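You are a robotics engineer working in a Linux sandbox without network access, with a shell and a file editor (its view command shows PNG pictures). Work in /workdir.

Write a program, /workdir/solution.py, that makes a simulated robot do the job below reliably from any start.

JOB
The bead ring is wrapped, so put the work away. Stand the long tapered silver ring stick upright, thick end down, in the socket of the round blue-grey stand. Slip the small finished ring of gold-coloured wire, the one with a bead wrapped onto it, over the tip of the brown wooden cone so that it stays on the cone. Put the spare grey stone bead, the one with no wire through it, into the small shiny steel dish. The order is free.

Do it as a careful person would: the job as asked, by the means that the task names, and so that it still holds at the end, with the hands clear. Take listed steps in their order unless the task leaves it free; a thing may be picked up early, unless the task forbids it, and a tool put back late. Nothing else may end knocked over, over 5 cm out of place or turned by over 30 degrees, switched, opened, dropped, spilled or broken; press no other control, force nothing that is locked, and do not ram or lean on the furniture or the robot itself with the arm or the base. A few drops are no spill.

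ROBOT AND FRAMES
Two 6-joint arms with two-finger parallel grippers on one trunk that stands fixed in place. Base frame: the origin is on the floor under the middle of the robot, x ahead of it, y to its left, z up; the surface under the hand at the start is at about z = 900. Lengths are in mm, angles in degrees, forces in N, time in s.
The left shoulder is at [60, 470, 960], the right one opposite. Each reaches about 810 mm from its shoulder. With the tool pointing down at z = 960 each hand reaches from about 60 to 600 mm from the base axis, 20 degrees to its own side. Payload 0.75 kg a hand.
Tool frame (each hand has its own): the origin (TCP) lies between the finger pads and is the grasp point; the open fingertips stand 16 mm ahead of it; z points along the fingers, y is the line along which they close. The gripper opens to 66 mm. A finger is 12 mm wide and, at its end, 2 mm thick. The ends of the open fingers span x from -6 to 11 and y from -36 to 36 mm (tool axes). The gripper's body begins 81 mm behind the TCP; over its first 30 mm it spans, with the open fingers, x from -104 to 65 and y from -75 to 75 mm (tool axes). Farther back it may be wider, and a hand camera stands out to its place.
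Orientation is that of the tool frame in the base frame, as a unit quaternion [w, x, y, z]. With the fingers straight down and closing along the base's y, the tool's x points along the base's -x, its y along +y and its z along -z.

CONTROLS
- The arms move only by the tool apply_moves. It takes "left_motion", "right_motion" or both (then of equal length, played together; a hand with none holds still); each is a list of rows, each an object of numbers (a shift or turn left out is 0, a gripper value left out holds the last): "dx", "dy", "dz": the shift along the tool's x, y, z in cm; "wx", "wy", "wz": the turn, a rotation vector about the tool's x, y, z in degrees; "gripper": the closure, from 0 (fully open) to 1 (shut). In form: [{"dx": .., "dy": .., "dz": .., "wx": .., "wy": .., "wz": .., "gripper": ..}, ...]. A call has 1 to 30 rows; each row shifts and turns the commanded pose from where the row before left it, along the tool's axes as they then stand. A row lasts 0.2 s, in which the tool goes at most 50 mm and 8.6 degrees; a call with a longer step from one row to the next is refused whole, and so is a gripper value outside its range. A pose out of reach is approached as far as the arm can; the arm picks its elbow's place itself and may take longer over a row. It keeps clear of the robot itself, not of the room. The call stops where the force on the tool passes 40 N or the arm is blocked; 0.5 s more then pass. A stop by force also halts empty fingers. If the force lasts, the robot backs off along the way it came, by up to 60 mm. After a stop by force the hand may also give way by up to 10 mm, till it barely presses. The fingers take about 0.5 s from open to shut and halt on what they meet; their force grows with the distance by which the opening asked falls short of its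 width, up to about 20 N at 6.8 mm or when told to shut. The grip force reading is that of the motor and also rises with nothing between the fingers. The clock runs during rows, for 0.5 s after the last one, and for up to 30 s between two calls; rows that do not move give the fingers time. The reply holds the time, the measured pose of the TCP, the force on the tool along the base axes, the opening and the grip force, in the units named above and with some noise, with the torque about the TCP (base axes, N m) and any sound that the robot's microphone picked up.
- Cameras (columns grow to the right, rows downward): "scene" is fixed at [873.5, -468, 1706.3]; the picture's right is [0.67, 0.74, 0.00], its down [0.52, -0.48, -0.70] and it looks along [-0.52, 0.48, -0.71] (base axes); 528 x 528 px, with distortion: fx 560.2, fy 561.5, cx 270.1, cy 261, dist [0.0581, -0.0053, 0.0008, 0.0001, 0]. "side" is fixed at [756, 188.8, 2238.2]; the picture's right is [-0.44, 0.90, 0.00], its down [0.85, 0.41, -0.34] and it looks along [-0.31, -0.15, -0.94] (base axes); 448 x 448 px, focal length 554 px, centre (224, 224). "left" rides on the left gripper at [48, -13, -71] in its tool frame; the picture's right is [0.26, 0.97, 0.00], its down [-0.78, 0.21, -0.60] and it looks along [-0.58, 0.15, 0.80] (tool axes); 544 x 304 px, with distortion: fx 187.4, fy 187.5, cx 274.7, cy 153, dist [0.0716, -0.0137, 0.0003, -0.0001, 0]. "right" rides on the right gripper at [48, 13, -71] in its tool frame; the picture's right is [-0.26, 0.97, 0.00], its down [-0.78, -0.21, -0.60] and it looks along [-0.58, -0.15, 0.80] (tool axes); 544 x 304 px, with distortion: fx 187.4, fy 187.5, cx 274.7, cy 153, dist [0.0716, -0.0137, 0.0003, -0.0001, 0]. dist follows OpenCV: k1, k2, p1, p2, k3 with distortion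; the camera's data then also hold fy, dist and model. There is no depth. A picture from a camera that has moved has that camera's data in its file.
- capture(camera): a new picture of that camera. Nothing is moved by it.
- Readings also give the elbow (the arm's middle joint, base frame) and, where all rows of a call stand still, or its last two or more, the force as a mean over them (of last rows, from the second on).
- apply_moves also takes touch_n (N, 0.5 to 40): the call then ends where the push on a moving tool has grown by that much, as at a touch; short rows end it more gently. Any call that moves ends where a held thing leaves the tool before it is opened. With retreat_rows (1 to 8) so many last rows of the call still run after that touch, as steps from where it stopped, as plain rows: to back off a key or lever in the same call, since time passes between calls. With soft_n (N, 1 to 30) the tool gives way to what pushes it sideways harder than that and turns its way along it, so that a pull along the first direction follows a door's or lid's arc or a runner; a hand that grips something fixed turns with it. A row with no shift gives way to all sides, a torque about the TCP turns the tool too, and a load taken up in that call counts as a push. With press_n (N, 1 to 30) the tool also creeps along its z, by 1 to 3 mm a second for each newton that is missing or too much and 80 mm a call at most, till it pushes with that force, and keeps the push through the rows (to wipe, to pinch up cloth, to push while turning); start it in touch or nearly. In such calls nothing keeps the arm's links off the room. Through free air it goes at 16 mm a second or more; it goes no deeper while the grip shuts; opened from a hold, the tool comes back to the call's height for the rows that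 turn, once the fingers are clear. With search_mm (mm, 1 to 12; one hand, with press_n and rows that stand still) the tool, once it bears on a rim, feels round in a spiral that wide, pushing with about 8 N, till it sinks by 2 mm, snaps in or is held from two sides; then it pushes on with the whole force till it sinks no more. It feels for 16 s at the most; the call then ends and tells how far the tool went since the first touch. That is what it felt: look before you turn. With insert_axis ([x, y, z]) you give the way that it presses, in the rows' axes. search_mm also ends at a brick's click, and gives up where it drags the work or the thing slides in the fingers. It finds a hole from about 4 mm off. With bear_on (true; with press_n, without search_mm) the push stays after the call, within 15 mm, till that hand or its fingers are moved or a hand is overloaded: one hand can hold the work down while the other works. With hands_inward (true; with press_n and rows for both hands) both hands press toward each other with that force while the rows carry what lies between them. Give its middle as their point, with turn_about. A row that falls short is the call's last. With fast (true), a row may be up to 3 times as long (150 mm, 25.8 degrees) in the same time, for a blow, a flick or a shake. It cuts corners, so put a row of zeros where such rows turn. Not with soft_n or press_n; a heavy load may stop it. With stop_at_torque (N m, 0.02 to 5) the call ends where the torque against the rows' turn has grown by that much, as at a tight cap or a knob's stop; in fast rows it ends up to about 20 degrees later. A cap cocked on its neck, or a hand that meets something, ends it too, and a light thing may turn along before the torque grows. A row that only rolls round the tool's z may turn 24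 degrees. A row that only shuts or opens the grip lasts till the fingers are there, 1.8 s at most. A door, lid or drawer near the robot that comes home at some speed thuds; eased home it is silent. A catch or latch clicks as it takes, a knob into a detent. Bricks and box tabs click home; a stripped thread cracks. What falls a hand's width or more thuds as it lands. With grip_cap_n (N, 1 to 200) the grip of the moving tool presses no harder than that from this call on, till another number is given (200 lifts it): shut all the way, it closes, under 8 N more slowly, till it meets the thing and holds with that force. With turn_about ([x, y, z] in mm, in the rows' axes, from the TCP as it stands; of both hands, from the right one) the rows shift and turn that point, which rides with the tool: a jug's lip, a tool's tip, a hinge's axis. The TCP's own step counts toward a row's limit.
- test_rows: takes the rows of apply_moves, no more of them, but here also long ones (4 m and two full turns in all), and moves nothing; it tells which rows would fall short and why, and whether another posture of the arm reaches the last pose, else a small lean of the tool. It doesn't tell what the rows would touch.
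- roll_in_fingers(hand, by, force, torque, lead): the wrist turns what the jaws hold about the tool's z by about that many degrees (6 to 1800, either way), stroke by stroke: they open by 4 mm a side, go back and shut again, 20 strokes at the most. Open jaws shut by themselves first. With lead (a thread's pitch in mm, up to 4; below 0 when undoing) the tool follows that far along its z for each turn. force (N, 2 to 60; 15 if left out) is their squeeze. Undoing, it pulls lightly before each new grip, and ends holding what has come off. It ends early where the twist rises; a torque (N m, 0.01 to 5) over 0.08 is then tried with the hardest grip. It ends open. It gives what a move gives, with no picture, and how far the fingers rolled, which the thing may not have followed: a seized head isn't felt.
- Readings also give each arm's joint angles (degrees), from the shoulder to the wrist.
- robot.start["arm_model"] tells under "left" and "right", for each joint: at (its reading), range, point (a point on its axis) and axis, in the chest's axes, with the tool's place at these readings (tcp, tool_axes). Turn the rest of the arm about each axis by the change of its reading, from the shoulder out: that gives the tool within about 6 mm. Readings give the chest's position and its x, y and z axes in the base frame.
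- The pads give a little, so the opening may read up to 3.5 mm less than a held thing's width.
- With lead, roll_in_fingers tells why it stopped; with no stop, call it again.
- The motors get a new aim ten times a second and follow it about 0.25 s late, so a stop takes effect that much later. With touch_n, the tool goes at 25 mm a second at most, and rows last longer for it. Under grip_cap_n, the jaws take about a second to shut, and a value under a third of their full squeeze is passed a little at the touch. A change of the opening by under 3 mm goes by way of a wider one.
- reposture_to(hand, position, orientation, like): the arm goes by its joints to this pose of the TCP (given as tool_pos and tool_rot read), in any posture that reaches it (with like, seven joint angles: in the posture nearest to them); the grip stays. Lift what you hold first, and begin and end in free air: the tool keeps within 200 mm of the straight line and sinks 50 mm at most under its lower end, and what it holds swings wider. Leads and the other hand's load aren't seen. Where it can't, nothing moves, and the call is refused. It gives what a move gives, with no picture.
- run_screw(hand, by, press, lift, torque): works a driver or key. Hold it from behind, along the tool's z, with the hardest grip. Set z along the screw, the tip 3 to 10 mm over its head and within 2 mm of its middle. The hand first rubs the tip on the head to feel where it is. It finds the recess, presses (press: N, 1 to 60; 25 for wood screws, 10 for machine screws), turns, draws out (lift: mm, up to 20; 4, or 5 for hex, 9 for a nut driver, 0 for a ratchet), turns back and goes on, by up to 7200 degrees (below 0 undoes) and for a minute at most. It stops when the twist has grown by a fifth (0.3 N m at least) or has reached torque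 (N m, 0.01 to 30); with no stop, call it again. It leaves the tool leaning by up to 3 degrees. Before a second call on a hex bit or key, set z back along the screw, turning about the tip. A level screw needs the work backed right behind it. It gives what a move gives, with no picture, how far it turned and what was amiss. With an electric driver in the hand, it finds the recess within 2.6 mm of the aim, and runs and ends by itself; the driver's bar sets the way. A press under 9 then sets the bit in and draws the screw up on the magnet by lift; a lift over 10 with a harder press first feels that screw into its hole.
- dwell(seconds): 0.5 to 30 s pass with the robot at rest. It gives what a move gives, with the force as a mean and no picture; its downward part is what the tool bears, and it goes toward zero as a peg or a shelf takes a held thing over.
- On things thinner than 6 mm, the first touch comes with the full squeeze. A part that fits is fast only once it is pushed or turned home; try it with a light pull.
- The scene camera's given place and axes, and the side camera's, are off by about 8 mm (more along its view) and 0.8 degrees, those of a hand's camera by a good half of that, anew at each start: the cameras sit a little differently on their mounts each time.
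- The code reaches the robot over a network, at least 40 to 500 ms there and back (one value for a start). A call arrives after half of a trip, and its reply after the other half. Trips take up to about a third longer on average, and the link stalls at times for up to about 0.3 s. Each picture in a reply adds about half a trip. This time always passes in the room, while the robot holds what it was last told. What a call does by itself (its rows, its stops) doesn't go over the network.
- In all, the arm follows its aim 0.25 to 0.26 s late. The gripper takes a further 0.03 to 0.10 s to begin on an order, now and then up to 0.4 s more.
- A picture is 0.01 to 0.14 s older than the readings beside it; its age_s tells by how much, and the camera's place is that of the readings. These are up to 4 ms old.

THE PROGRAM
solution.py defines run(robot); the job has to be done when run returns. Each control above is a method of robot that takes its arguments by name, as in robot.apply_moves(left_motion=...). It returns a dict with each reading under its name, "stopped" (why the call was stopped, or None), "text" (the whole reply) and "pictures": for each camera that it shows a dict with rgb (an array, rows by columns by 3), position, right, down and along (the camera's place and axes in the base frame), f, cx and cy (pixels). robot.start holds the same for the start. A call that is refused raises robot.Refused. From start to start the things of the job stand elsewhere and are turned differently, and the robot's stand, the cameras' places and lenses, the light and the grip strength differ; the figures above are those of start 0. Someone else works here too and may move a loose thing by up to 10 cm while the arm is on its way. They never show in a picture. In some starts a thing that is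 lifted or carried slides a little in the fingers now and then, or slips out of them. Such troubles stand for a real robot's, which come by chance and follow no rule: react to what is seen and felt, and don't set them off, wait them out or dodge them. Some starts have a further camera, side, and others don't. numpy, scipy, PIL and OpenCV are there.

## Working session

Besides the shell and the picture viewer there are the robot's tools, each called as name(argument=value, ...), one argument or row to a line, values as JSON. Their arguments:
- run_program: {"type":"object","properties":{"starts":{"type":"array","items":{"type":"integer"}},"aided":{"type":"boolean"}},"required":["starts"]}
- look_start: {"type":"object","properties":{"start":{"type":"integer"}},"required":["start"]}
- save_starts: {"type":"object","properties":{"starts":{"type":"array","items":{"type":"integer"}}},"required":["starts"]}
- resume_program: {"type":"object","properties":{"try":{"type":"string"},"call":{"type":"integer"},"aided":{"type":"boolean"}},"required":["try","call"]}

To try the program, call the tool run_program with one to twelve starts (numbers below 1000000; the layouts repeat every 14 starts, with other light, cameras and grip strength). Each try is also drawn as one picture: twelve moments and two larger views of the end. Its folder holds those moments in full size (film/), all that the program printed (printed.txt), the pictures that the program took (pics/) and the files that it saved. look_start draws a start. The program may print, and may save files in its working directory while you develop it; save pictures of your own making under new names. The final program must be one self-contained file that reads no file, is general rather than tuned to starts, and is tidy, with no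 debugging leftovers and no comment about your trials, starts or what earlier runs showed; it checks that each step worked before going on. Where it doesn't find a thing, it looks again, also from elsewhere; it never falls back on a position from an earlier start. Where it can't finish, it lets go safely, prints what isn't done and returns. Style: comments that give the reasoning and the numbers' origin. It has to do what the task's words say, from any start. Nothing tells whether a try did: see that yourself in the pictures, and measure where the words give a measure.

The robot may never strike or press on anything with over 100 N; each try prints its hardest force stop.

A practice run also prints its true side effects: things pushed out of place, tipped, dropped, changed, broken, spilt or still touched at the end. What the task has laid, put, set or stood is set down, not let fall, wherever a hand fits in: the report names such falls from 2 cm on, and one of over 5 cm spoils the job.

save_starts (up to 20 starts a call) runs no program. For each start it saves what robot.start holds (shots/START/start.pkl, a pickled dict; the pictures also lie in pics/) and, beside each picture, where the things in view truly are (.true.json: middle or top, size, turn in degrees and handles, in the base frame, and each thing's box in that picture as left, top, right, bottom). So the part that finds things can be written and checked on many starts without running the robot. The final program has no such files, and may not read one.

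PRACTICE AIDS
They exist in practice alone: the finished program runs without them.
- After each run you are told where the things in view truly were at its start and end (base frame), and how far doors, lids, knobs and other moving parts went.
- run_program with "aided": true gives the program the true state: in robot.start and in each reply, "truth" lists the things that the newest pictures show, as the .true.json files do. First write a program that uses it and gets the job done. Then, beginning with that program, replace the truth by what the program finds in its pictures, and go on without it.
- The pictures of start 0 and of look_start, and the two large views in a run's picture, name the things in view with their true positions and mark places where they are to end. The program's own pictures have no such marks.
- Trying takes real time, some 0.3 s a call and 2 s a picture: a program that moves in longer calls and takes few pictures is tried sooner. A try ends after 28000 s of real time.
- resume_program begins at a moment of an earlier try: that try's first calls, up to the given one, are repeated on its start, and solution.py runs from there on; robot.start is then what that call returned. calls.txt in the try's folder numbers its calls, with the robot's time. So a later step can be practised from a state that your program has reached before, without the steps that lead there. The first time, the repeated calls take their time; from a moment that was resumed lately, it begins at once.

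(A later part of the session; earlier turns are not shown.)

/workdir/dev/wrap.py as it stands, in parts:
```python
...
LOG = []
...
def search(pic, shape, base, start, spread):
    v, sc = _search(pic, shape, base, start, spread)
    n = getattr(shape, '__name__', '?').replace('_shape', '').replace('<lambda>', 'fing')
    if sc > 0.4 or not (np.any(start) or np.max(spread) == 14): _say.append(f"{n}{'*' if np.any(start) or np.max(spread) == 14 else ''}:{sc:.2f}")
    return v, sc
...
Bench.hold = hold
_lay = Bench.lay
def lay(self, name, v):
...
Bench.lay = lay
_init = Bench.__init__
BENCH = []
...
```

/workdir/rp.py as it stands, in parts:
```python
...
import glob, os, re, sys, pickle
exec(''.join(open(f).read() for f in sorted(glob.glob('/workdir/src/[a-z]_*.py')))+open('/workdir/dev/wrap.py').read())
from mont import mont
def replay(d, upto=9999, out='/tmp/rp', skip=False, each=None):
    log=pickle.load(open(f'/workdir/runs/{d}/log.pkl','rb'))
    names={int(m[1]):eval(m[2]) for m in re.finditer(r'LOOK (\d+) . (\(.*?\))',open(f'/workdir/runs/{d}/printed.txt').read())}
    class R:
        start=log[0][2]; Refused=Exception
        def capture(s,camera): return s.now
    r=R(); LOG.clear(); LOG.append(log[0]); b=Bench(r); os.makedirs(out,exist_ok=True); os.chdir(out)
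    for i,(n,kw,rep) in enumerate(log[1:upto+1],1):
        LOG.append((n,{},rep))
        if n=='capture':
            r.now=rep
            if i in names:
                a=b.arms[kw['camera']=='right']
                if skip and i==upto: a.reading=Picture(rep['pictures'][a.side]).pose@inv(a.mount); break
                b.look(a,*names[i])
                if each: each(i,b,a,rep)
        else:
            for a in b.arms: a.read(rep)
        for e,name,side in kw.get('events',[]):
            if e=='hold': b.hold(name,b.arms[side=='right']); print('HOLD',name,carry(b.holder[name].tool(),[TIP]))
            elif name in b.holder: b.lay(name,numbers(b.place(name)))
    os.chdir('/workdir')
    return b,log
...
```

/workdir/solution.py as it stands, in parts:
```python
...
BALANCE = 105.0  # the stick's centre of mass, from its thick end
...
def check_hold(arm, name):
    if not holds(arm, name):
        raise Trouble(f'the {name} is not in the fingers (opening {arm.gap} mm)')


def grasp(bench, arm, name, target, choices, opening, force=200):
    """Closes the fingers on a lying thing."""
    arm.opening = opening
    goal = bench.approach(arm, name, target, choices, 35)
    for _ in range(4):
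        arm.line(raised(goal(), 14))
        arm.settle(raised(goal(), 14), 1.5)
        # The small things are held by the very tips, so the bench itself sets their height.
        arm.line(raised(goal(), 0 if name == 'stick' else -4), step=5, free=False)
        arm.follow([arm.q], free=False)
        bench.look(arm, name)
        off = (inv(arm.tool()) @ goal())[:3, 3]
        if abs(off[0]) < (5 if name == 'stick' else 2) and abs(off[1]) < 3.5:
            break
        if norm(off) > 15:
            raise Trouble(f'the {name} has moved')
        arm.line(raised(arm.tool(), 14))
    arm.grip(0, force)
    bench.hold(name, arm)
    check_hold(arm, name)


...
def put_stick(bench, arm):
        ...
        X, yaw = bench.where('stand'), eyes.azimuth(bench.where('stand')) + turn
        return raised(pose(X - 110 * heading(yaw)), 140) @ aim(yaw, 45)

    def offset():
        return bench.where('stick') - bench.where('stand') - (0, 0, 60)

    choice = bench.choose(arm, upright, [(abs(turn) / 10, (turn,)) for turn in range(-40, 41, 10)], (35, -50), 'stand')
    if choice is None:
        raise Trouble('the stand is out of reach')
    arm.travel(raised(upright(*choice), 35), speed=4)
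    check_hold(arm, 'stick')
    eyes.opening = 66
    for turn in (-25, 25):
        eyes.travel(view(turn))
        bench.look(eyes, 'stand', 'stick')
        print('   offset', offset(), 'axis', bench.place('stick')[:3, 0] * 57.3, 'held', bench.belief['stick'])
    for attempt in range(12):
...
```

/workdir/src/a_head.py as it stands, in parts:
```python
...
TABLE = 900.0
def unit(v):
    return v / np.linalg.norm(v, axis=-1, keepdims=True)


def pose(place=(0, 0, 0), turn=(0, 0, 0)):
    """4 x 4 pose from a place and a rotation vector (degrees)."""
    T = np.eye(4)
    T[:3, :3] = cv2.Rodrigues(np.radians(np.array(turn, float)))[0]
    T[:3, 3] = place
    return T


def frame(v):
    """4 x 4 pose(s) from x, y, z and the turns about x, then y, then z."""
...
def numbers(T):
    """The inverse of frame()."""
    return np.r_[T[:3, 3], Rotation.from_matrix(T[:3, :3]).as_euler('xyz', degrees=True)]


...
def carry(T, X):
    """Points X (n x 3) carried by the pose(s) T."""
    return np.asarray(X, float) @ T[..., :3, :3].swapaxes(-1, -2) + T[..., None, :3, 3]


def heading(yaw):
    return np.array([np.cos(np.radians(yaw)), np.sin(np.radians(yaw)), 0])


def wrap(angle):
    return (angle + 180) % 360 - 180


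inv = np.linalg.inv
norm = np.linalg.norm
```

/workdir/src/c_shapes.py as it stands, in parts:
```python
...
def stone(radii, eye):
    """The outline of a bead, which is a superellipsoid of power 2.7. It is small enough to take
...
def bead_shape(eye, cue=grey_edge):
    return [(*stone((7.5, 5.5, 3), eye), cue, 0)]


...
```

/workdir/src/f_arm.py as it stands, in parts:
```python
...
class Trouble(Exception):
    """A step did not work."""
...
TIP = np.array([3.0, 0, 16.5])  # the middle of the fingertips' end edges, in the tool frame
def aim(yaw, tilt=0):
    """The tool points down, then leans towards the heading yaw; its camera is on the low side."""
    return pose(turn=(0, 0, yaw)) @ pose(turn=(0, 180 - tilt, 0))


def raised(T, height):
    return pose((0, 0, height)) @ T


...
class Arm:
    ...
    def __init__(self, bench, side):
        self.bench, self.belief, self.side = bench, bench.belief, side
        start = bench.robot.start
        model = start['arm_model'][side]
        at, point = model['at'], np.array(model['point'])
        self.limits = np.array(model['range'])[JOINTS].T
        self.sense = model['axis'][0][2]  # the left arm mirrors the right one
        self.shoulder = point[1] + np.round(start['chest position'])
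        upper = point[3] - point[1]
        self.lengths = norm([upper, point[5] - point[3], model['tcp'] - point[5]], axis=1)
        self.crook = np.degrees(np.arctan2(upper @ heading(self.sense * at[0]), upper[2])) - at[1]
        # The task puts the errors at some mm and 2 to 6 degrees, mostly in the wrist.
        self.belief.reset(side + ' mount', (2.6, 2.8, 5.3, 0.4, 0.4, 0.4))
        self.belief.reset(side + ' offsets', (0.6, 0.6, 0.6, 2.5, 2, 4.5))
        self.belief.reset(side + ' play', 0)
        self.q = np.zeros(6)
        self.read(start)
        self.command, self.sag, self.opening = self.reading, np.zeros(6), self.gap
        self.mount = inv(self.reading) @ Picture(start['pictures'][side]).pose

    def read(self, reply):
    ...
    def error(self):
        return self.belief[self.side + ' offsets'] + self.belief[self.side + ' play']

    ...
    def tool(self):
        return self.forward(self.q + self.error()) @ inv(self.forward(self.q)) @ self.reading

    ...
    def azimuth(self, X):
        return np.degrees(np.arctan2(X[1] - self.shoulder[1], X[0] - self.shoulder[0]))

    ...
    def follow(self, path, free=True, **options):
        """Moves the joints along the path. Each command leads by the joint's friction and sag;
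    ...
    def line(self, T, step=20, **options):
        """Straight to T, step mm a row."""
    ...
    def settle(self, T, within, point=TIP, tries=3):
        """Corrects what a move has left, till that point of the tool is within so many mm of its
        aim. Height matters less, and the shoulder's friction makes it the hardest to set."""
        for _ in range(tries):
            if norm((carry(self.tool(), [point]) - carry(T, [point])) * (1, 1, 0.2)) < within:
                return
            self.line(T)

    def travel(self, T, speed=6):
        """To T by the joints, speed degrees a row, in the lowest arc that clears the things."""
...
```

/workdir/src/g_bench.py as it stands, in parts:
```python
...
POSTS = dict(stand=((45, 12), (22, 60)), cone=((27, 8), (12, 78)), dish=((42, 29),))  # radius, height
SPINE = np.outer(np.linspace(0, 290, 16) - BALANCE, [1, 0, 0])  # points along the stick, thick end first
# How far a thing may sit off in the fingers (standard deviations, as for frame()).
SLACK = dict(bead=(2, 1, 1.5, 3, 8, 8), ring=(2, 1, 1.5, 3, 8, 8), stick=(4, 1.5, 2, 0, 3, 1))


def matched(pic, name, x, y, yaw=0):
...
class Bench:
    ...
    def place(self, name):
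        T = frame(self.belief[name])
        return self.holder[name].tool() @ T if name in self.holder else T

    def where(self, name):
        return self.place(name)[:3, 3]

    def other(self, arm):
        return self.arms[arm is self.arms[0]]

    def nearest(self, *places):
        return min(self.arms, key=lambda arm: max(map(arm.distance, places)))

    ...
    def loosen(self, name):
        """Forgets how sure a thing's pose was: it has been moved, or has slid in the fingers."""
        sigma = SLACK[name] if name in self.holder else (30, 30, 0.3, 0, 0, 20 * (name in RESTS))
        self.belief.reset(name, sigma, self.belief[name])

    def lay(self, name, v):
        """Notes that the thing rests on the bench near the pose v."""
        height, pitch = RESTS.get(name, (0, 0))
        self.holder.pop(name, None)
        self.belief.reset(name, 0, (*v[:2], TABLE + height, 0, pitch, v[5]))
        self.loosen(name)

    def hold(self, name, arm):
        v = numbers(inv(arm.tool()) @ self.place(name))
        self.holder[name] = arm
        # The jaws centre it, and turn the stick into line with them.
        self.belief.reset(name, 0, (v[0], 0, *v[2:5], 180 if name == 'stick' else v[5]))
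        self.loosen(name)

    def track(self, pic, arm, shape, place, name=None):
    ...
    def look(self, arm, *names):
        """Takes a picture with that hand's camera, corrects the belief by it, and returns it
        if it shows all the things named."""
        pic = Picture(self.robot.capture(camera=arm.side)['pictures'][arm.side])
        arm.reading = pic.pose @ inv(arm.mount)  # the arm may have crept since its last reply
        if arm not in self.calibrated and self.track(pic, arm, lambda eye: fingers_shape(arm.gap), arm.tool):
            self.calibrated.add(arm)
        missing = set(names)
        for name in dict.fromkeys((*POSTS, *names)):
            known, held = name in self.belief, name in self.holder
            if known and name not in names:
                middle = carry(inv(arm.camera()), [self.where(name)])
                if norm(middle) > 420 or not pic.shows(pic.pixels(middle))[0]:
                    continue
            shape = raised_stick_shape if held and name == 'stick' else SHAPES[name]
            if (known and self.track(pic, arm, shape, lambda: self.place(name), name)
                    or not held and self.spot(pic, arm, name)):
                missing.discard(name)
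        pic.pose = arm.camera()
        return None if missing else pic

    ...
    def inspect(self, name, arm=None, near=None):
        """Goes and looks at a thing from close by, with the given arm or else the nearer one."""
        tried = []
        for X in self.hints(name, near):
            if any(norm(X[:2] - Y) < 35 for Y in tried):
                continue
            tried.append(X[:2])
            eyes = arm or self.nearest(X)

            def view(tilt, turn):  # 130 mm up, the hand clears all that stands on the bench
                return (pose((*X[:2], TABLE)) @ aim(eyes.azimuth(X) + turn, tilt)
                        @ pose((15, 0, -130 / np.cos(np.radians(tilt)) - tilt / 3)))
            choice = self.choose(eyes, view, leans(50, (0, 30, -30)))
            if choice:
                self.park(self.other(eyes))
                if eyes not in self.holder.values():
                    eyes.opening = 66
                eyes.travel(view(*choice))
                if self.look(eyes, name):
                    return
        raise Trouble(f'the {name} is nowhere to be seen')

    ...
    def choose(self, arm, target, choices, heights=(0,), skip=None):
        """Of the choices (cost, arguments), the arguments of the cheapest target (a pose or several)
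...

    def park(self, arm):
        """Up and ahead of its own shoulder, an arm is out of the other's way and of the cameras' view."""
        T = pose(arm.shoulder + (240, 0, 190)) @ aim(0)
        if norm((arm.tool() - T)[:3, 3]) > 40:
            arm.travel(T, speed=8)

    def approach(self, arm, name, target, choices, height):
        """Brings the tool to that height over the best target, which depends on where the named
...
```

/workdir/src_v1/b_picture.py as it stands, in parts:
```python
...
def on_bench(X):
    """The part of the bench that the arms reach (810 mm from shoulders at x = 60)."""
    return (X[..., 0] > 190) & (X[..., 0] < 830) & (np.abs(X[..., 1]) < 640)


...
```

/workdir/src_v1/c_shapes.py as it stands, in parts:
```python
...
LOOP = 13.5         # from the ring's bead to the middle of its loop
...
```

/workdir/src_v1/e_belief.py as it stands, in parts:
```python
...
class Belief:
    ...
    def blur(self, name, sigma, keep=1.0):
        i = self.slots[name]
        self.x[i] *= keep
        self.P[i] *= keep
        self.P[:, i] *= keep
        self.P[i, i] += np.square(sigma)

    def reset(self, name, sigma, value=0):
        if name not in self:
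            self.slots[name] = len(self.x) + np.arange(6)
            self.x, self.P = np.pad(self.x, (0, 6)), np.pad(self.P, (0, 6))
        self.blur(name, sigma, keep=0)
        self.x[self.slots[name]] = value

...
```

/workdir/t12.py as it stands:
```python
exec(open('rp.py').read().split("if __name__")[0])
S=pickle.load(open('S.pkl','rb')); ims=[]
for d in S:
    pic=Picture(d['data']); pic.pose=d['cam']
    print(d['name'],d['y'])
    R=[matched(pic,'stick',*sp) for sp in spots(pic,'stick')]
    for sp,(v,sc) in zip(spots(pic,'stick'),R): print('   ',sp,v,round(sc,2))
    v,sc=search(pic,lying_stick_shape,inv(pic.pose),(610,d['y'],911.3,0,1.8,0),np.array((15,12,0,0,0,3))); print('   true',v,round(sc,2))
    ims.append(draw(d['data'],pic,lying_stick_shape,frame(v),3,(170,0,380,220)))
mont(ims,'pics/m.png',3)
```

View /workdir/pics/m.png

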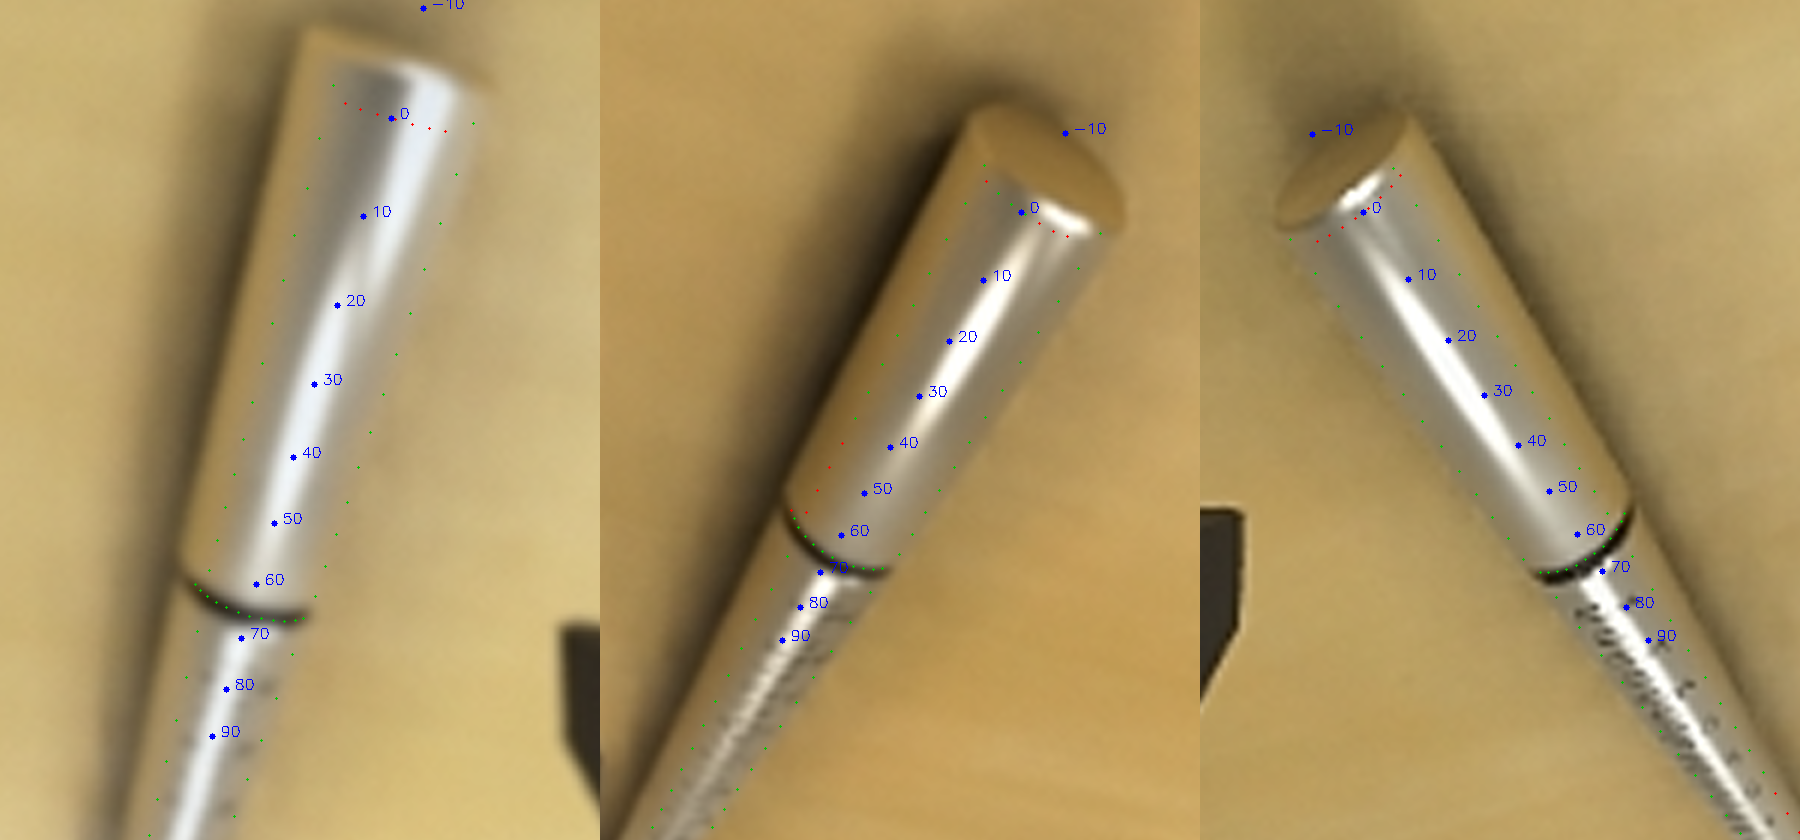

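```bash
cd /workdir; cat > src/h_jobs.py <<'E'


# ---------------------------------------------------------------- taking and letting go

# Openings at which a thing is held: its widths, less the 3.5 mm that the pads may give.
WIDTHS = dict(bead=(1.2, 16), ring=(15, 24), stick=(14, 27))


def holds(arm, name):
    return WIDTHS[name][0] < arm.gap < WIDTHS[name][1]


def check_hold(arm, name):
    if not holds(arm, name):
        raise Trouble(f'the {name} is not in the fingers')


def fetch(bench, name, goal):
    """Finds a lying thing and returns the arm that reaches both it and its goal best."""
    if goal not in bench.belief:
        bench.inspect(goal)
    if name in bench.belief:
        bench.lay(name, bench.belief[name])
    bench.inspect(name, near=bench.where(goal))
    return bench.nearest(bench.where(name), bench.where(goal))


def grasp(bench, arm, name, target, choices, opening, force=200):
    """Closes the fingers on a lying thing, once a look shows it between them."""
    arm.opening = opening
    goal = bench.approach(arm, name, target, choices, 35)
    for _ in range(4):
        arm.line(raised(goal(), 14))
        arm.settle(raised(goal(), 14), 1.5)
        # The small things are held by the very tips, so the bench itself sets their height.
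        arm.line(raised(goal(), 0 if name == 'stick' else -4), step=5, free=False)
        arm.follow([arm.q], free=False)
        seen = bench.look(arm, name)
        off = (inv(arm.tool()) @ goal())[:3, 3]
        if not seen or norm(off) > 15:
            raise Trouble(f'the {name} has moved')
        if abs(off[0]) < (5 if name == 'stick' else 2) and abs(off[1]) < 3.5:
            break
        arm.line(raised(arm.tool(), 14))
    else:
        raise Trouble(f'the fingers do not come to the {name}')
    arm.grip(0, force)
    bench.hold(name, arm)
    check_hold(arm, name)


def lift(arm, name, height):
    arm.line(raised(arm.tool(), height), step=10)
    check_hold(arm, name)


def let_go(bench, arm, name, extra, rise):
    """Opens the fingers by so much more than the thing needs, and lifts them off it."""
    check_hold(arm, name)
    bench.release(name)
    arm.grip(arm.gap + extra)
    arm.line(raised(arm.tool(), rise))


def confirm(bench, arm, name, goal, within):
    """Looks once more, since a thing may be moved, or slide in the fingers, at any time."""
    if not bench.look(arm, name) or norm((goal() - arm.tool())[:2, 3]) > within:
        raise Trouble(f'the hand is not over the {name}')


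def finds(pic, shape, T, spread):
    """The offset from the pose T at which the shape fits the picture best, and its score."""
    return search(pic, shape, inv(pic.pose) @ T, np.zeros(6), np.array(spread))


def pinch(x, y, yaw, tilt):
    """The fingertips stand on the bench; leaning, their 10 mm wide ends need to be higher."""
    return pose((x, y, TABLE + 5 * abs(np.sin(np.radians(tilt))))) @ aim(yaw, tilt) @ pose(-TIP)


# ---------------------------------------------------------------- the bead

def take_bead(bench):
    def across(tilt, turn):
        x, y, _, _, _, yaw = bench.belief['bead']
        return pinch(x, y, yaw + turn, tilt)

    arm = fetch(bench, 'bead', 'dish')
    choices = [(cost, (tilt, turn + half)) for cost, (tilt, turn) in leans(30, (0, 25, -25), True) for half in (0, 180)]
    grasp(bench, arm, 'bead', across, choices, 32, force=6)  # squeezed hard, the round bead flips over
    lift(arm, 'bead', 25)
    return True


def put_bead(bench, arm):
    def inside(tilt, turn):
        """The fingertips are 4 mm over the dish's floor, which is 4 mm thick."""
        X = bench.where('dish')
        return raised(pose(X), 8) @ aim(arm.azimuth(X) + turn, tilt) @ pose(-TIP)

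    goal = bench.approach(arm, 'dish', inside, leans(30, range(-90, 91, 30)), 45)
    arm.line(goal(), step=8, free=False)
    confirm(bench, arm, 'dish', goal, 12)
    let_go(bench, arm, 'bead', 14, 45)


def bead_in_dish(bench):
    pic = bench.inspect('dish')
    floor = raised(pose(bench.where('dish')), 7)
    return finds(pic, lambda eye: bead_shape(eye, any_edge), floor, (22, 22, 0, 0, 0, 90))[1] > 0.0


# ---------------------------------------------------------------- the ring

def loop_of(T):
    return carry(T, [(-LOOP, 0, 0)])[0]


def take_ring(bench):
    def across(tilt, turn):
        """The fingers take the loop from both sides, which leaves its hole free."""
        return pinch(*loop_of(bench.place('ring'))[:2], bench.belief['ring'][5] + 180 + turn, tilt)

    arm = fetch(bench, 'ring', 'cone')
    choices = [(cost + half / 30, (tilt, turn + half))
               for cost, (tilt, turn) in leans(15, (0, 15, -15), True) for half in (0, 180)]
    grasp(bench, arm, 'ring', across, choices, 38, force=10)
    lift(arm, 'ring', 25)
    bench.look(arm, 'ring')
    return True


def put_ring(bench, arm):
    def around(tilt, turn):
        """The loop is 26 mm below the cone's tip, and 10 mm over where the cone fills it."""
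        X = bench.where('cone')
        return raised(pose(X), 52) @ aim(arm.azimuth(X) + turn, tilt) @ pose(-loop_of(frame(bench.belief['ring'])))

    goal = bench.approach(arm, 'cone', around, leans(50, range(-90, 91, 30)), 50)
    arm.line(raised(goal(), 34))
    arm.settle(raised(goal(), 34), 1.2)
    confirm(bench, arm, 'cone', goal, 10)
    arm.settle(raised(goal(), 34), 1.2)
    arm.line(goal(), step=5, free=False)
    confirm(bench, arm, 'cone', goal, 7)
    let_go(bench, arm, 'ring', 16, 45)


def ring_on_cone(bench):
    def hanging(eye):
        X, tangent = stone((3, 7.5, 5.5), eye - (LOOP - 1, 0, 0))
        return [(X + (LOOP - 1, 0, 0), tangent, grey_edge, 0)]

    pic = bench.inspect('cone')
    return finds(pic, hanging, raised(pose(bench.where('cone')), 41), (1.5, 1.5, 5, 0, 0, 180))[1] > 0.0


# ---------------------------------------------------------------- the stick

RIM, FLOOR = 60, 12  # the heights of the socket's mouth and floor
# The socket is only 2 mm wider than the stick, which is no more than the arm's own error. Leaning
# by 16 degrees, the stick dips the low edge of its end into the mouth with 5 mm to spare.
LEAN = 16


def across_stick(T, along=0, tilt=0, turn=0):
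    """A grip on the stick at the pose T, with its axis 6.5 mm up between the fingers.
    Unturned, the thick end is on the camera's side, which goes down as the hand leans."""
    return pose(carry(T, [(along, 0, 0)])[0]) @ aim(numbers(T)[5] + turn, tilt) @ pose((0, 0, 6.5) - TIP)


def draw_near(bench, arm):
    """Draws the stick over the bench to where the hand reaches its balance point from above."""
    choices = [(cost + turn / 30 + (along + 75) / 30, (along, tilt, turn))
               for cost, (tilt, _) in leans(40, (0,), True) for turn in (0, 180) for along in (-75, 0, 70)]
    grasp(bench, arm, 'stick', lambda *grip: across_stick(bench.place('stick'), *grip), choices, 52)
    lying, start = bench.place('stick'), raised(arm.tool(), 8)

    def move(length, angle, turn):
        shift = length * heading(numbers(lying)[5] + angle)
        return pose(start[:3, 3] + shift, (0, 0, turn)) @ pose(-start[:3, 3])

    def way(length, angle, turn):
        """The hand's poses on the way, and then its grip, with 20 mm of reach to spare."""
        grip = raised(across_stick(move(length, angle, turn) @ lying), 60)
        return [*(move(t * length, angle, t * turn) @ start for t in np.linspace(0.2, 1, 5)),
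                pose(20 * heading(arm.azimuth(grip[:3, 3]))) @ grip]

    # Lengthwise is best, as the stick then sweeps the least of the bench. Its edge is at x = 225.
    choices = [(length * (1 + 2 * abs(heading(angle)[1])) / 10 + abs(turn) / 2, (length, angle, turn))
               for length in range(0, 320, 15) for angle in range(0, 360, 15) for turn in range(-90, 91, 30)
               if on_bench(carry(move(length, angle, turn) @ lying, SPINE) - (55, 0, 0)).all()]
    choice = bench.choose(arm, way, choices, skip='stick')
    if choice is None:
        raise Trouble('there is no room to draw the stick near')
    arm.line(start, step=5)
    arm.line(move(*choice) @ start, step=15)
    arm.line(move(*choice) @ raised(start, -8), step=4, free=False)
    let_go(bench, arm, 'stick', 28, 35)
    bench.lay('stick', bench.belief['stick'])


def take_stick(bench):
    def balanced():
        """Held there, the heavy stick doesn't swing round in the fingers."""
        return across_stick(bench.place('stick'))

    bench.inspect('stand')
    arm = fetch(bench, 'stick', 'stand')
    if bench.choose(arm, balanced, [(0, ())], (0, 60), 'stick') is None:
        draw_near(bench, arm)
        bench.look(arm, 'stick')
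    grasp(bench, arm, 'stick', balanced, [(0, ())], 50)
    lift(arm, 'stick', 50)
    bench.look(arm, 'stick')
    return True


def watch(bench, eyes, yaw):
    """Brings a hand's camera to look at the socket from the side, along about that heading."""
    def view(tilt, turn, back):
        return raised(pose(bench.where('stand') - back * heading(yaw + turn)), 150) @ aim(yaw + turn, tilt)

    choice = bench.choose(eyes, view, [(abs(tilt - 40) / 5 + abs(turn) / 5 + (back - 105) / 10, (tilt, turn, back))
                                       for tilt in range(25, 56, 5) for turn in range(-40, 41, 10) for back in (105, 135)])
    if choice is None:
        raise Trouble('there is no place from which to watch the stand')
    eyes.opening = 66
    eyes.travel(view(*choice))


def put_stick(bench, arm):
    """The holding hand's camera can't see the socket, so the other hand watches."""
    eyes, outward = bench.other(arm), np.sign(arm.shoulder[1])

    def over(turn, lean, aside, height):
        """The hand is level and the stick leans away from the watcher. Its thick end is that
        high over the mouth, and that far aside of it the way it leans."""
        X, held, up = bench.where('stand'), frame(bench.belief['stick']), (0, 0, 1)
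        level, side = aim(arm.azimuth(X) + turn, 90), outward * heading(arm.azimuth(X) + turn + 90)
        askew = np.cross((level @ held)[:3, 0], up) + 1e-9
        plumb = pose(turn=np.degrees(np.arcsin(norm(askew))) * unit(askew)) @ level
        return pose(X + aside * side + (0, 0, RIM + height), lean * np.cross(up, side)) @ plumb @ pose(-end(held))

    def end(T):
        return carry(T, SPINE)[0]

    def offset():
        """From the middle of the mouth to the thick end, after a new look at both."""
        before = bench.where('stand')
        check_hold(arm, 'stick')
        if not bench.look(eyes, 'stand', 'stick'):
            eyes.line(eyes.tool() @ pose((0, 0, -50)))
            raise Trouble('the stand or the stick is out of sight')
        if norm(bench.where('stand') - before) > 20:
            raise Trouble('the stand has moved')
        print('   OFFSET', end(bench.place('stick')) - bench.where('stand') - (0, 0, RIM), 'axis', bench.place('stick')[:3, 0] * 57.3, 'held', bench.belief['stick'], 'stand', bench.where('stand'))
        return end(bench.place('stick')) - bench.where('stand') - (0, 0, RIM)

    def push(lean, aside, height):
        arm.line(over(turn, lean, aside, height), step=3, free=False)
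        bench.belief.blur('stand', (2, 2, 0, 0, 0, 0))  # it is loose, and gives way to the stick

    choice = bench.choose(arm, lambda turn: [over(turn, LEAN, 0, 35), over(turn, 0, 0, FLOOR - RIM)],
                          [(abs(turn) / 10, (turn,)) for turn in range(-40, 41, 10)], skip='stand')
    if choice is None:
        raise Trouble('the stand is out of reach')
    turn = choice[0]
    yaw = arm.azimuth(bench.where('stand')) + turn
    bench.park(eyes)
    arm.travel(over(turn, LEAN, -3.5, 35), speed=4)
    for apart in (155, 110):  # two lines of sight fix the depth too
        watch(bench, eyes, yaw + outward * apart)
        offset()
    for height in (12, 4, 4, 4, 4):
        arm.line(over(turn, LEAN, -3.5, height), step=8)
        arm.settle(over(turn, LEAN, -3.5, height), 0.8, end(frame(bench.belief['stick'])))
        miss = offset() + 3.5 * outward * heading(yaw + 90)
        if height == 4 and abs(miss @ heading(yaw)) < 1.2 and abs(miss @ heading(yaw + 90)) < 2.5:
            break
    # The low edge goes in and against the far wall, which centres it; then the high edge follows.
    for aside, height in ((-3.5, -3), (2, -7), (1, -12)):
        push(LEAN, aside, height)
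    x, y, z = offset()
    if z > -3 or np.hypot(x, y) > 6:
        raise Trouble('the stick has not gone into the socket')
    push(0, 0, -22)
    offset()
    for beyond in (4, 10, 16):
        push(0, 0, FLOOR - RIM - beyond)
        if offset()[2] < FLOOR - RIM + 3:
            break
    else:
        raise Trouble('the stick does not reach the floor of the socket')
    arm.follow([arm.q], free=False)
    bench.release('stick')
    arm.grip(66)
    arm.line(arm.tool() @ pose((0, 0, -70)), step=12)


def stick_stands(bench):
    """The groove shows at its height over the socket only if the stick is in to the floor."""
    eyes = min(bench.arms, key=lambda arm: abs(arm.tool()[2, 2] + 0.75) + norm(arm.tool()[:3, 3] - bench.where('stand')) / 300)
    bench.park(bench.other(eyes))
    watch(bench, eyes, eyes.azimuth(bench.where('stand')))
    pic = bench.look(eyes, 'stand')
    if not pic:
        return False
    off, score = finds(pic, raised_stick_shape, frame((*bench.where('stand')[:2], TABLE + FLOOR + BALANCE, 0, -90, 0)), (8, 4, 4, 0, 2.5, 2.5))
    print('   STANDS', off, score)
    return score > 0.45 and abs(off[0]) < 5


# ---------------------------------------------------------------- the whole job

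def recover(bench):
    """Gets the hands away from what they were at. A thing no longer felt has fallen."""
    for name, arm in list(bench.holder.items()):
        arm.follow([arm.q], free=False)  # gives the fingers time to shut
        if not holds(arm, name):
            bench.release(name)
    for arm in bench.arms:
        T = arm.tool()
        if arm in bench.holder.values():
            arm.line(raised(T, 60), step=10)
        elif not bench.parked(arm):
            arm.line(T @ pose((0, 0, -50)))


def put_back(bench, name):
    """Lays a held thing down where it was taken from."""
    arm = bench.holder[name]
    bench.park(bench.other(arm))
    arm.travel(raised(arm.taken, 40), speed=4)
    arm.line(arm.taken, step=5, free=False)
    let_go(bench, arm, name, 20, 40)


def attempt(bench, step, *arguments):
    """The step's result, or None if it went wrong."""
    try:
        return step(bench, *arguments)
    except Trouble as why:
        print('Trouble:', why)
        if step is not recover:
            attempt(bench, recover)


def work(bench, name, take, put, done):
    """Puts one thing away; True once a look has shown it in its place."""
    for _ in range(5):
        if name in bench.holder or attempt(bench, take):
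            for _ in range(3):
                if name in bench.holder:
                    attempt(bench, put, bench.holder[name])
        if name in bench.holder:
            attempt(bench, put_back, name)
        elif attempt(bench, done):
            return True
    return False


def run(robot):
    bench = Bench(robot)
    left, right = bench.arms
    # First all that stands in the way is found. Both hands look at the stand, which ties their
    # readings together for the work that they share there.
    for name, arm in (('cone', None), ('stand', left), ('stand', right), ('stick', None), ('dish', None)):
        attempt(bench, Bench.inspect, name, arm)
    # The stick comes last, since standing it is 30 cm tall and in the way of the arms.
    for job, *steps in (('the bead is not in the dish', 'bead', take_bead, put_bead, bead_in_dish),
                        ('the ring is not on the cone', 'ring', take_ring, put_ring, ring_on_cone),
                        ('the stick does not stand in its socket', 'stick', take_stick, put_stick, stick_stands)):
        if not work(bench, *steps):
            print('Not done:', job)
    for arm in bench.arms:
        attempt(bench, Bench.park, arm)
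E
python3 - <<'E'
import re
p='/workdir/src/g_bench.py'; s=open(p).read()
s=s.replace('''        self.holder.pop(name, None)
        self.belief.reset(name, 0, (*v[:2], TABLE + height''','''        self.belief.reset(name, 0, (*v[:2], TABLE + height''')
s=s.replace('''        self.holder[name] = arm
        # The jaws centre it, and turn the stick into line with them.
        self.belief.reset(name, 0, (v[0], 0, *v[2:5], 180 if name == 'stick' else v[5]))
        self.loosen(name)
''','''        self.holder[name], arm.taken = arm, arm.tool()
        # The jaws centre it, and turn the stick into line with them.
        self.belief.reset(name, 0, (v[0], 0, *v[2:5], 180 * round(v[5] / 180) if name == 'stick' else v[5]))
        self.loosen(name)

    def release(self, name):
        self.belief.reset(name, 0, numbers(self.place(name)))
        del self.holder[name]
''')
s=s.replace("for name in dict.fromkeys((*POSTS, *names)):","for name in dict.fromkeys((*POSTS, *self.holder, *names)):")
s=s.replace('''"""Goes and looks at a thing from close by, with the given arm or else the nearer one."""''','''"""Goes and takes a picture of a thing from close by, with the given arm or else the nearer one."""''')
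s=s.replace('''                if self.look(eyes, name):
                    return
''','''                pic = self.look(eyes, name)
                if pic:
                    return pic
''')
s=s.replace('''    def park(self, arm):
        """Up and ahead of its own shoulder, an arm is out of the other's way and of the cameras' view."""
        T = pose(arm.shoulder + (240, 0, 190)) @ aim(0)
        if norm((arm.tool() - T)[:3, 3]) > 40:
            arm.travel(T, speed=8)
''','''    def parked(self, arm):
        return norm(arm.tool()[:3, 3] - arm.shoulder - PARK) < 40

    def park(self, arm):
        if not self.parked(arm):
            arm.travel(pose(arm.shoulder + PARK) @ aim(0), speed=8)
''')
s=s.replace('''stick=(4, 1.5, 2, 0, 3, 1))
''','''stick=(4, 1.5, 2, 0, 3, 1))
PARK = (240, 0, 190)  # from its own shoulder: there a hand is out of the other's way and of the cameras' view
''')
open(p,'w').write(s)
p='/workdir/src/f_arm.py'; s=open(p).read()
s=s.replace('''        self.command, self.sag, self.opening = self.reading, np.zeros(6), self.gap
''','''        self.command, self.sag, self.opening = self.reading, np.zeros(6), self.gap
        self.taken = None  # the tool's pose when it last took hold of something
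''')
open(p,'w').write(s)
p='/workdir/dev/wrap.py'; s=open(p).read()
a=s.index('_lay = Bench.lay'); b=s.index('_init = Bench.__init__')
s=s[:a]+'''_release = Bench.release
def release(self, name):
    LOG[-1][1].setdefault('events', []).append(('release', name, '')); _release(self, name)
Bench.release = release
_lay = Bench.lay
def lay(self, name, v):
    import sys
    if sys._getframe(1).f_code.co_name != 'spot': LOG[-1][1].setdefault('events', []).append(('relay', name, ''))
    _lay(self, name, v)
Bench.lay = lay
_finds = finds
def finds(pic, shape, T, spread):
    v, sc = _finds(pic, shape, T, spread); print('   FINDS', v, round(sc, 2)); return v, sc
'''+s[b:]
open(p,'w').write(s)
p='/workdir/rp.py'; s=open(p).read()
s=s.replace("            elif name in b.holder: b.lay(name,numbers(b.place(name)))","""            elif e=='release': b.release(name)
            elif e=='relay': b.lay(name,b.belief[name])
            elif name in b.holder: b.release(name); b.lay(name,b.belief[name])""")
open(p,'w').write(s)
E
./build.sh dev; timeout 200 python3 t12.py | head -60
```

```text
1374 solution.py
009_start1 10 -211.0
    [ 613. -208.    0.] [ 613.19 -206.87  911.3     0.      1.8    -0.03] 0.84
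    [ 683. -208.  180.] [ 662.06 -208.15  911.3     0.      1.8   178.27] 0.54
    [ 793. -210.    0.] [ 763.03 -209.16  911.3    -0.      1.8     3.32] 0.09
    [ 863. -210.  180.] [ 879.34 -193.05  911.3     0.      1.8  -171.19] 0.04
   true [ 613.22 -206.81  911.3     0.      1.8    -0.03] 0.84
009_start10 10 -61.0
    [525. -62.   0.] [609.91 -64.38 911.3    0.     1.8   -0.36] 0.8
    [595. -62. 180.] [532.33 -63.95 911.3    0.     1.8  179.39] 0.61
    [672.91 -68.44 176.  ] [673.47 -70.15 911.3    0.     1.8  174.78] 0.22
    [603.09 -63.56 356.  ] [609.89 -64.48 911.3    0.     1.8   -0.38] 0.8
   true [609.92 -64.43 911.3    0.     1.8   -0.37] 0.8
009_start0 10 39.0
    [607.  40.   0.] [608.33  38.31 911.3    0.     1.8    0.6 ] 0.84
    [677.  40. 180.] [ 641.72   40.5   911.3     0.      1.8  -177.48] 0.53
    [ 544.78 -660.98   88.  ] [ 561.19 -662.78  911.3     0.      1.8    90.91] 0.13
    [ 547.22 -591.02  268.  ] [ 554.28 -541.88  911.3    -0.      1.8   -84.65] 0.15
   true [608.47  38.49 911.3    0.     1.8    0.71] 0.84
008_start4 10 -111.0
    [ 704.91 -114.44  176.  ] [ 699.52 -109.92  911.3     0.      1.8   177.53] 0.32
    [ 635.09 -109.56  356.  ] [ 606.2  -107.12  911.3    -0.      1.8     0.63] 0.62
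    [589.18 460.71  72.  ] [523.15 360.66 911.3   -0.     1.8   70.21] 0.0
    [610.82 527.29 252.  ] [ 625.62  517.58  911.3     0.      1.8  -107.02] 0.0
   true [ 606.2  -107.2   911.3     0.      1.8     0.56] 0.62
008_start4 12 -111.0
    [ 717. -108.    0.] [ 645.03 -107.2   911.3     0.      1.8     0.89] 0.47
    [ 787. -108.  180.] [ 879.17 -111.83  911.3     0.      1.8   177.6 ] 0.1
    [ 676.91 -106.44  176.  ] [ 643.52 -106.92  911.3     0.      1.8   174.23] 0.45
    [ 607.09 -101.56  356.  ] [ 607.06 -104.62  911.3    -0.      1.8    -0.38] 0.48
   true [ 606.87 -104.71  911.3     0.      1.8    -0.34] 0.48
008_start1 10 -211.0
    [ 615. -208.    0.] [ 611.22 -206.99  911.3     0.      1.8    -0.12] 0.7
    [ 685. -208.  180.] [ 658.35 -208.08  911.3     0.      1.8   177.77] 0.5
    [ 783. -210.    0.] [ 714.94 -211.95  911.3     0.      1.8     2.15] 0.13
    [ 853. -210.  180.] [ 876.3  -196.33  911.3     0.      1.8  -172.62] 0.11
   true [ 611.23 -207.07  911.3     0.      1.8    -0.13] 0.7
```

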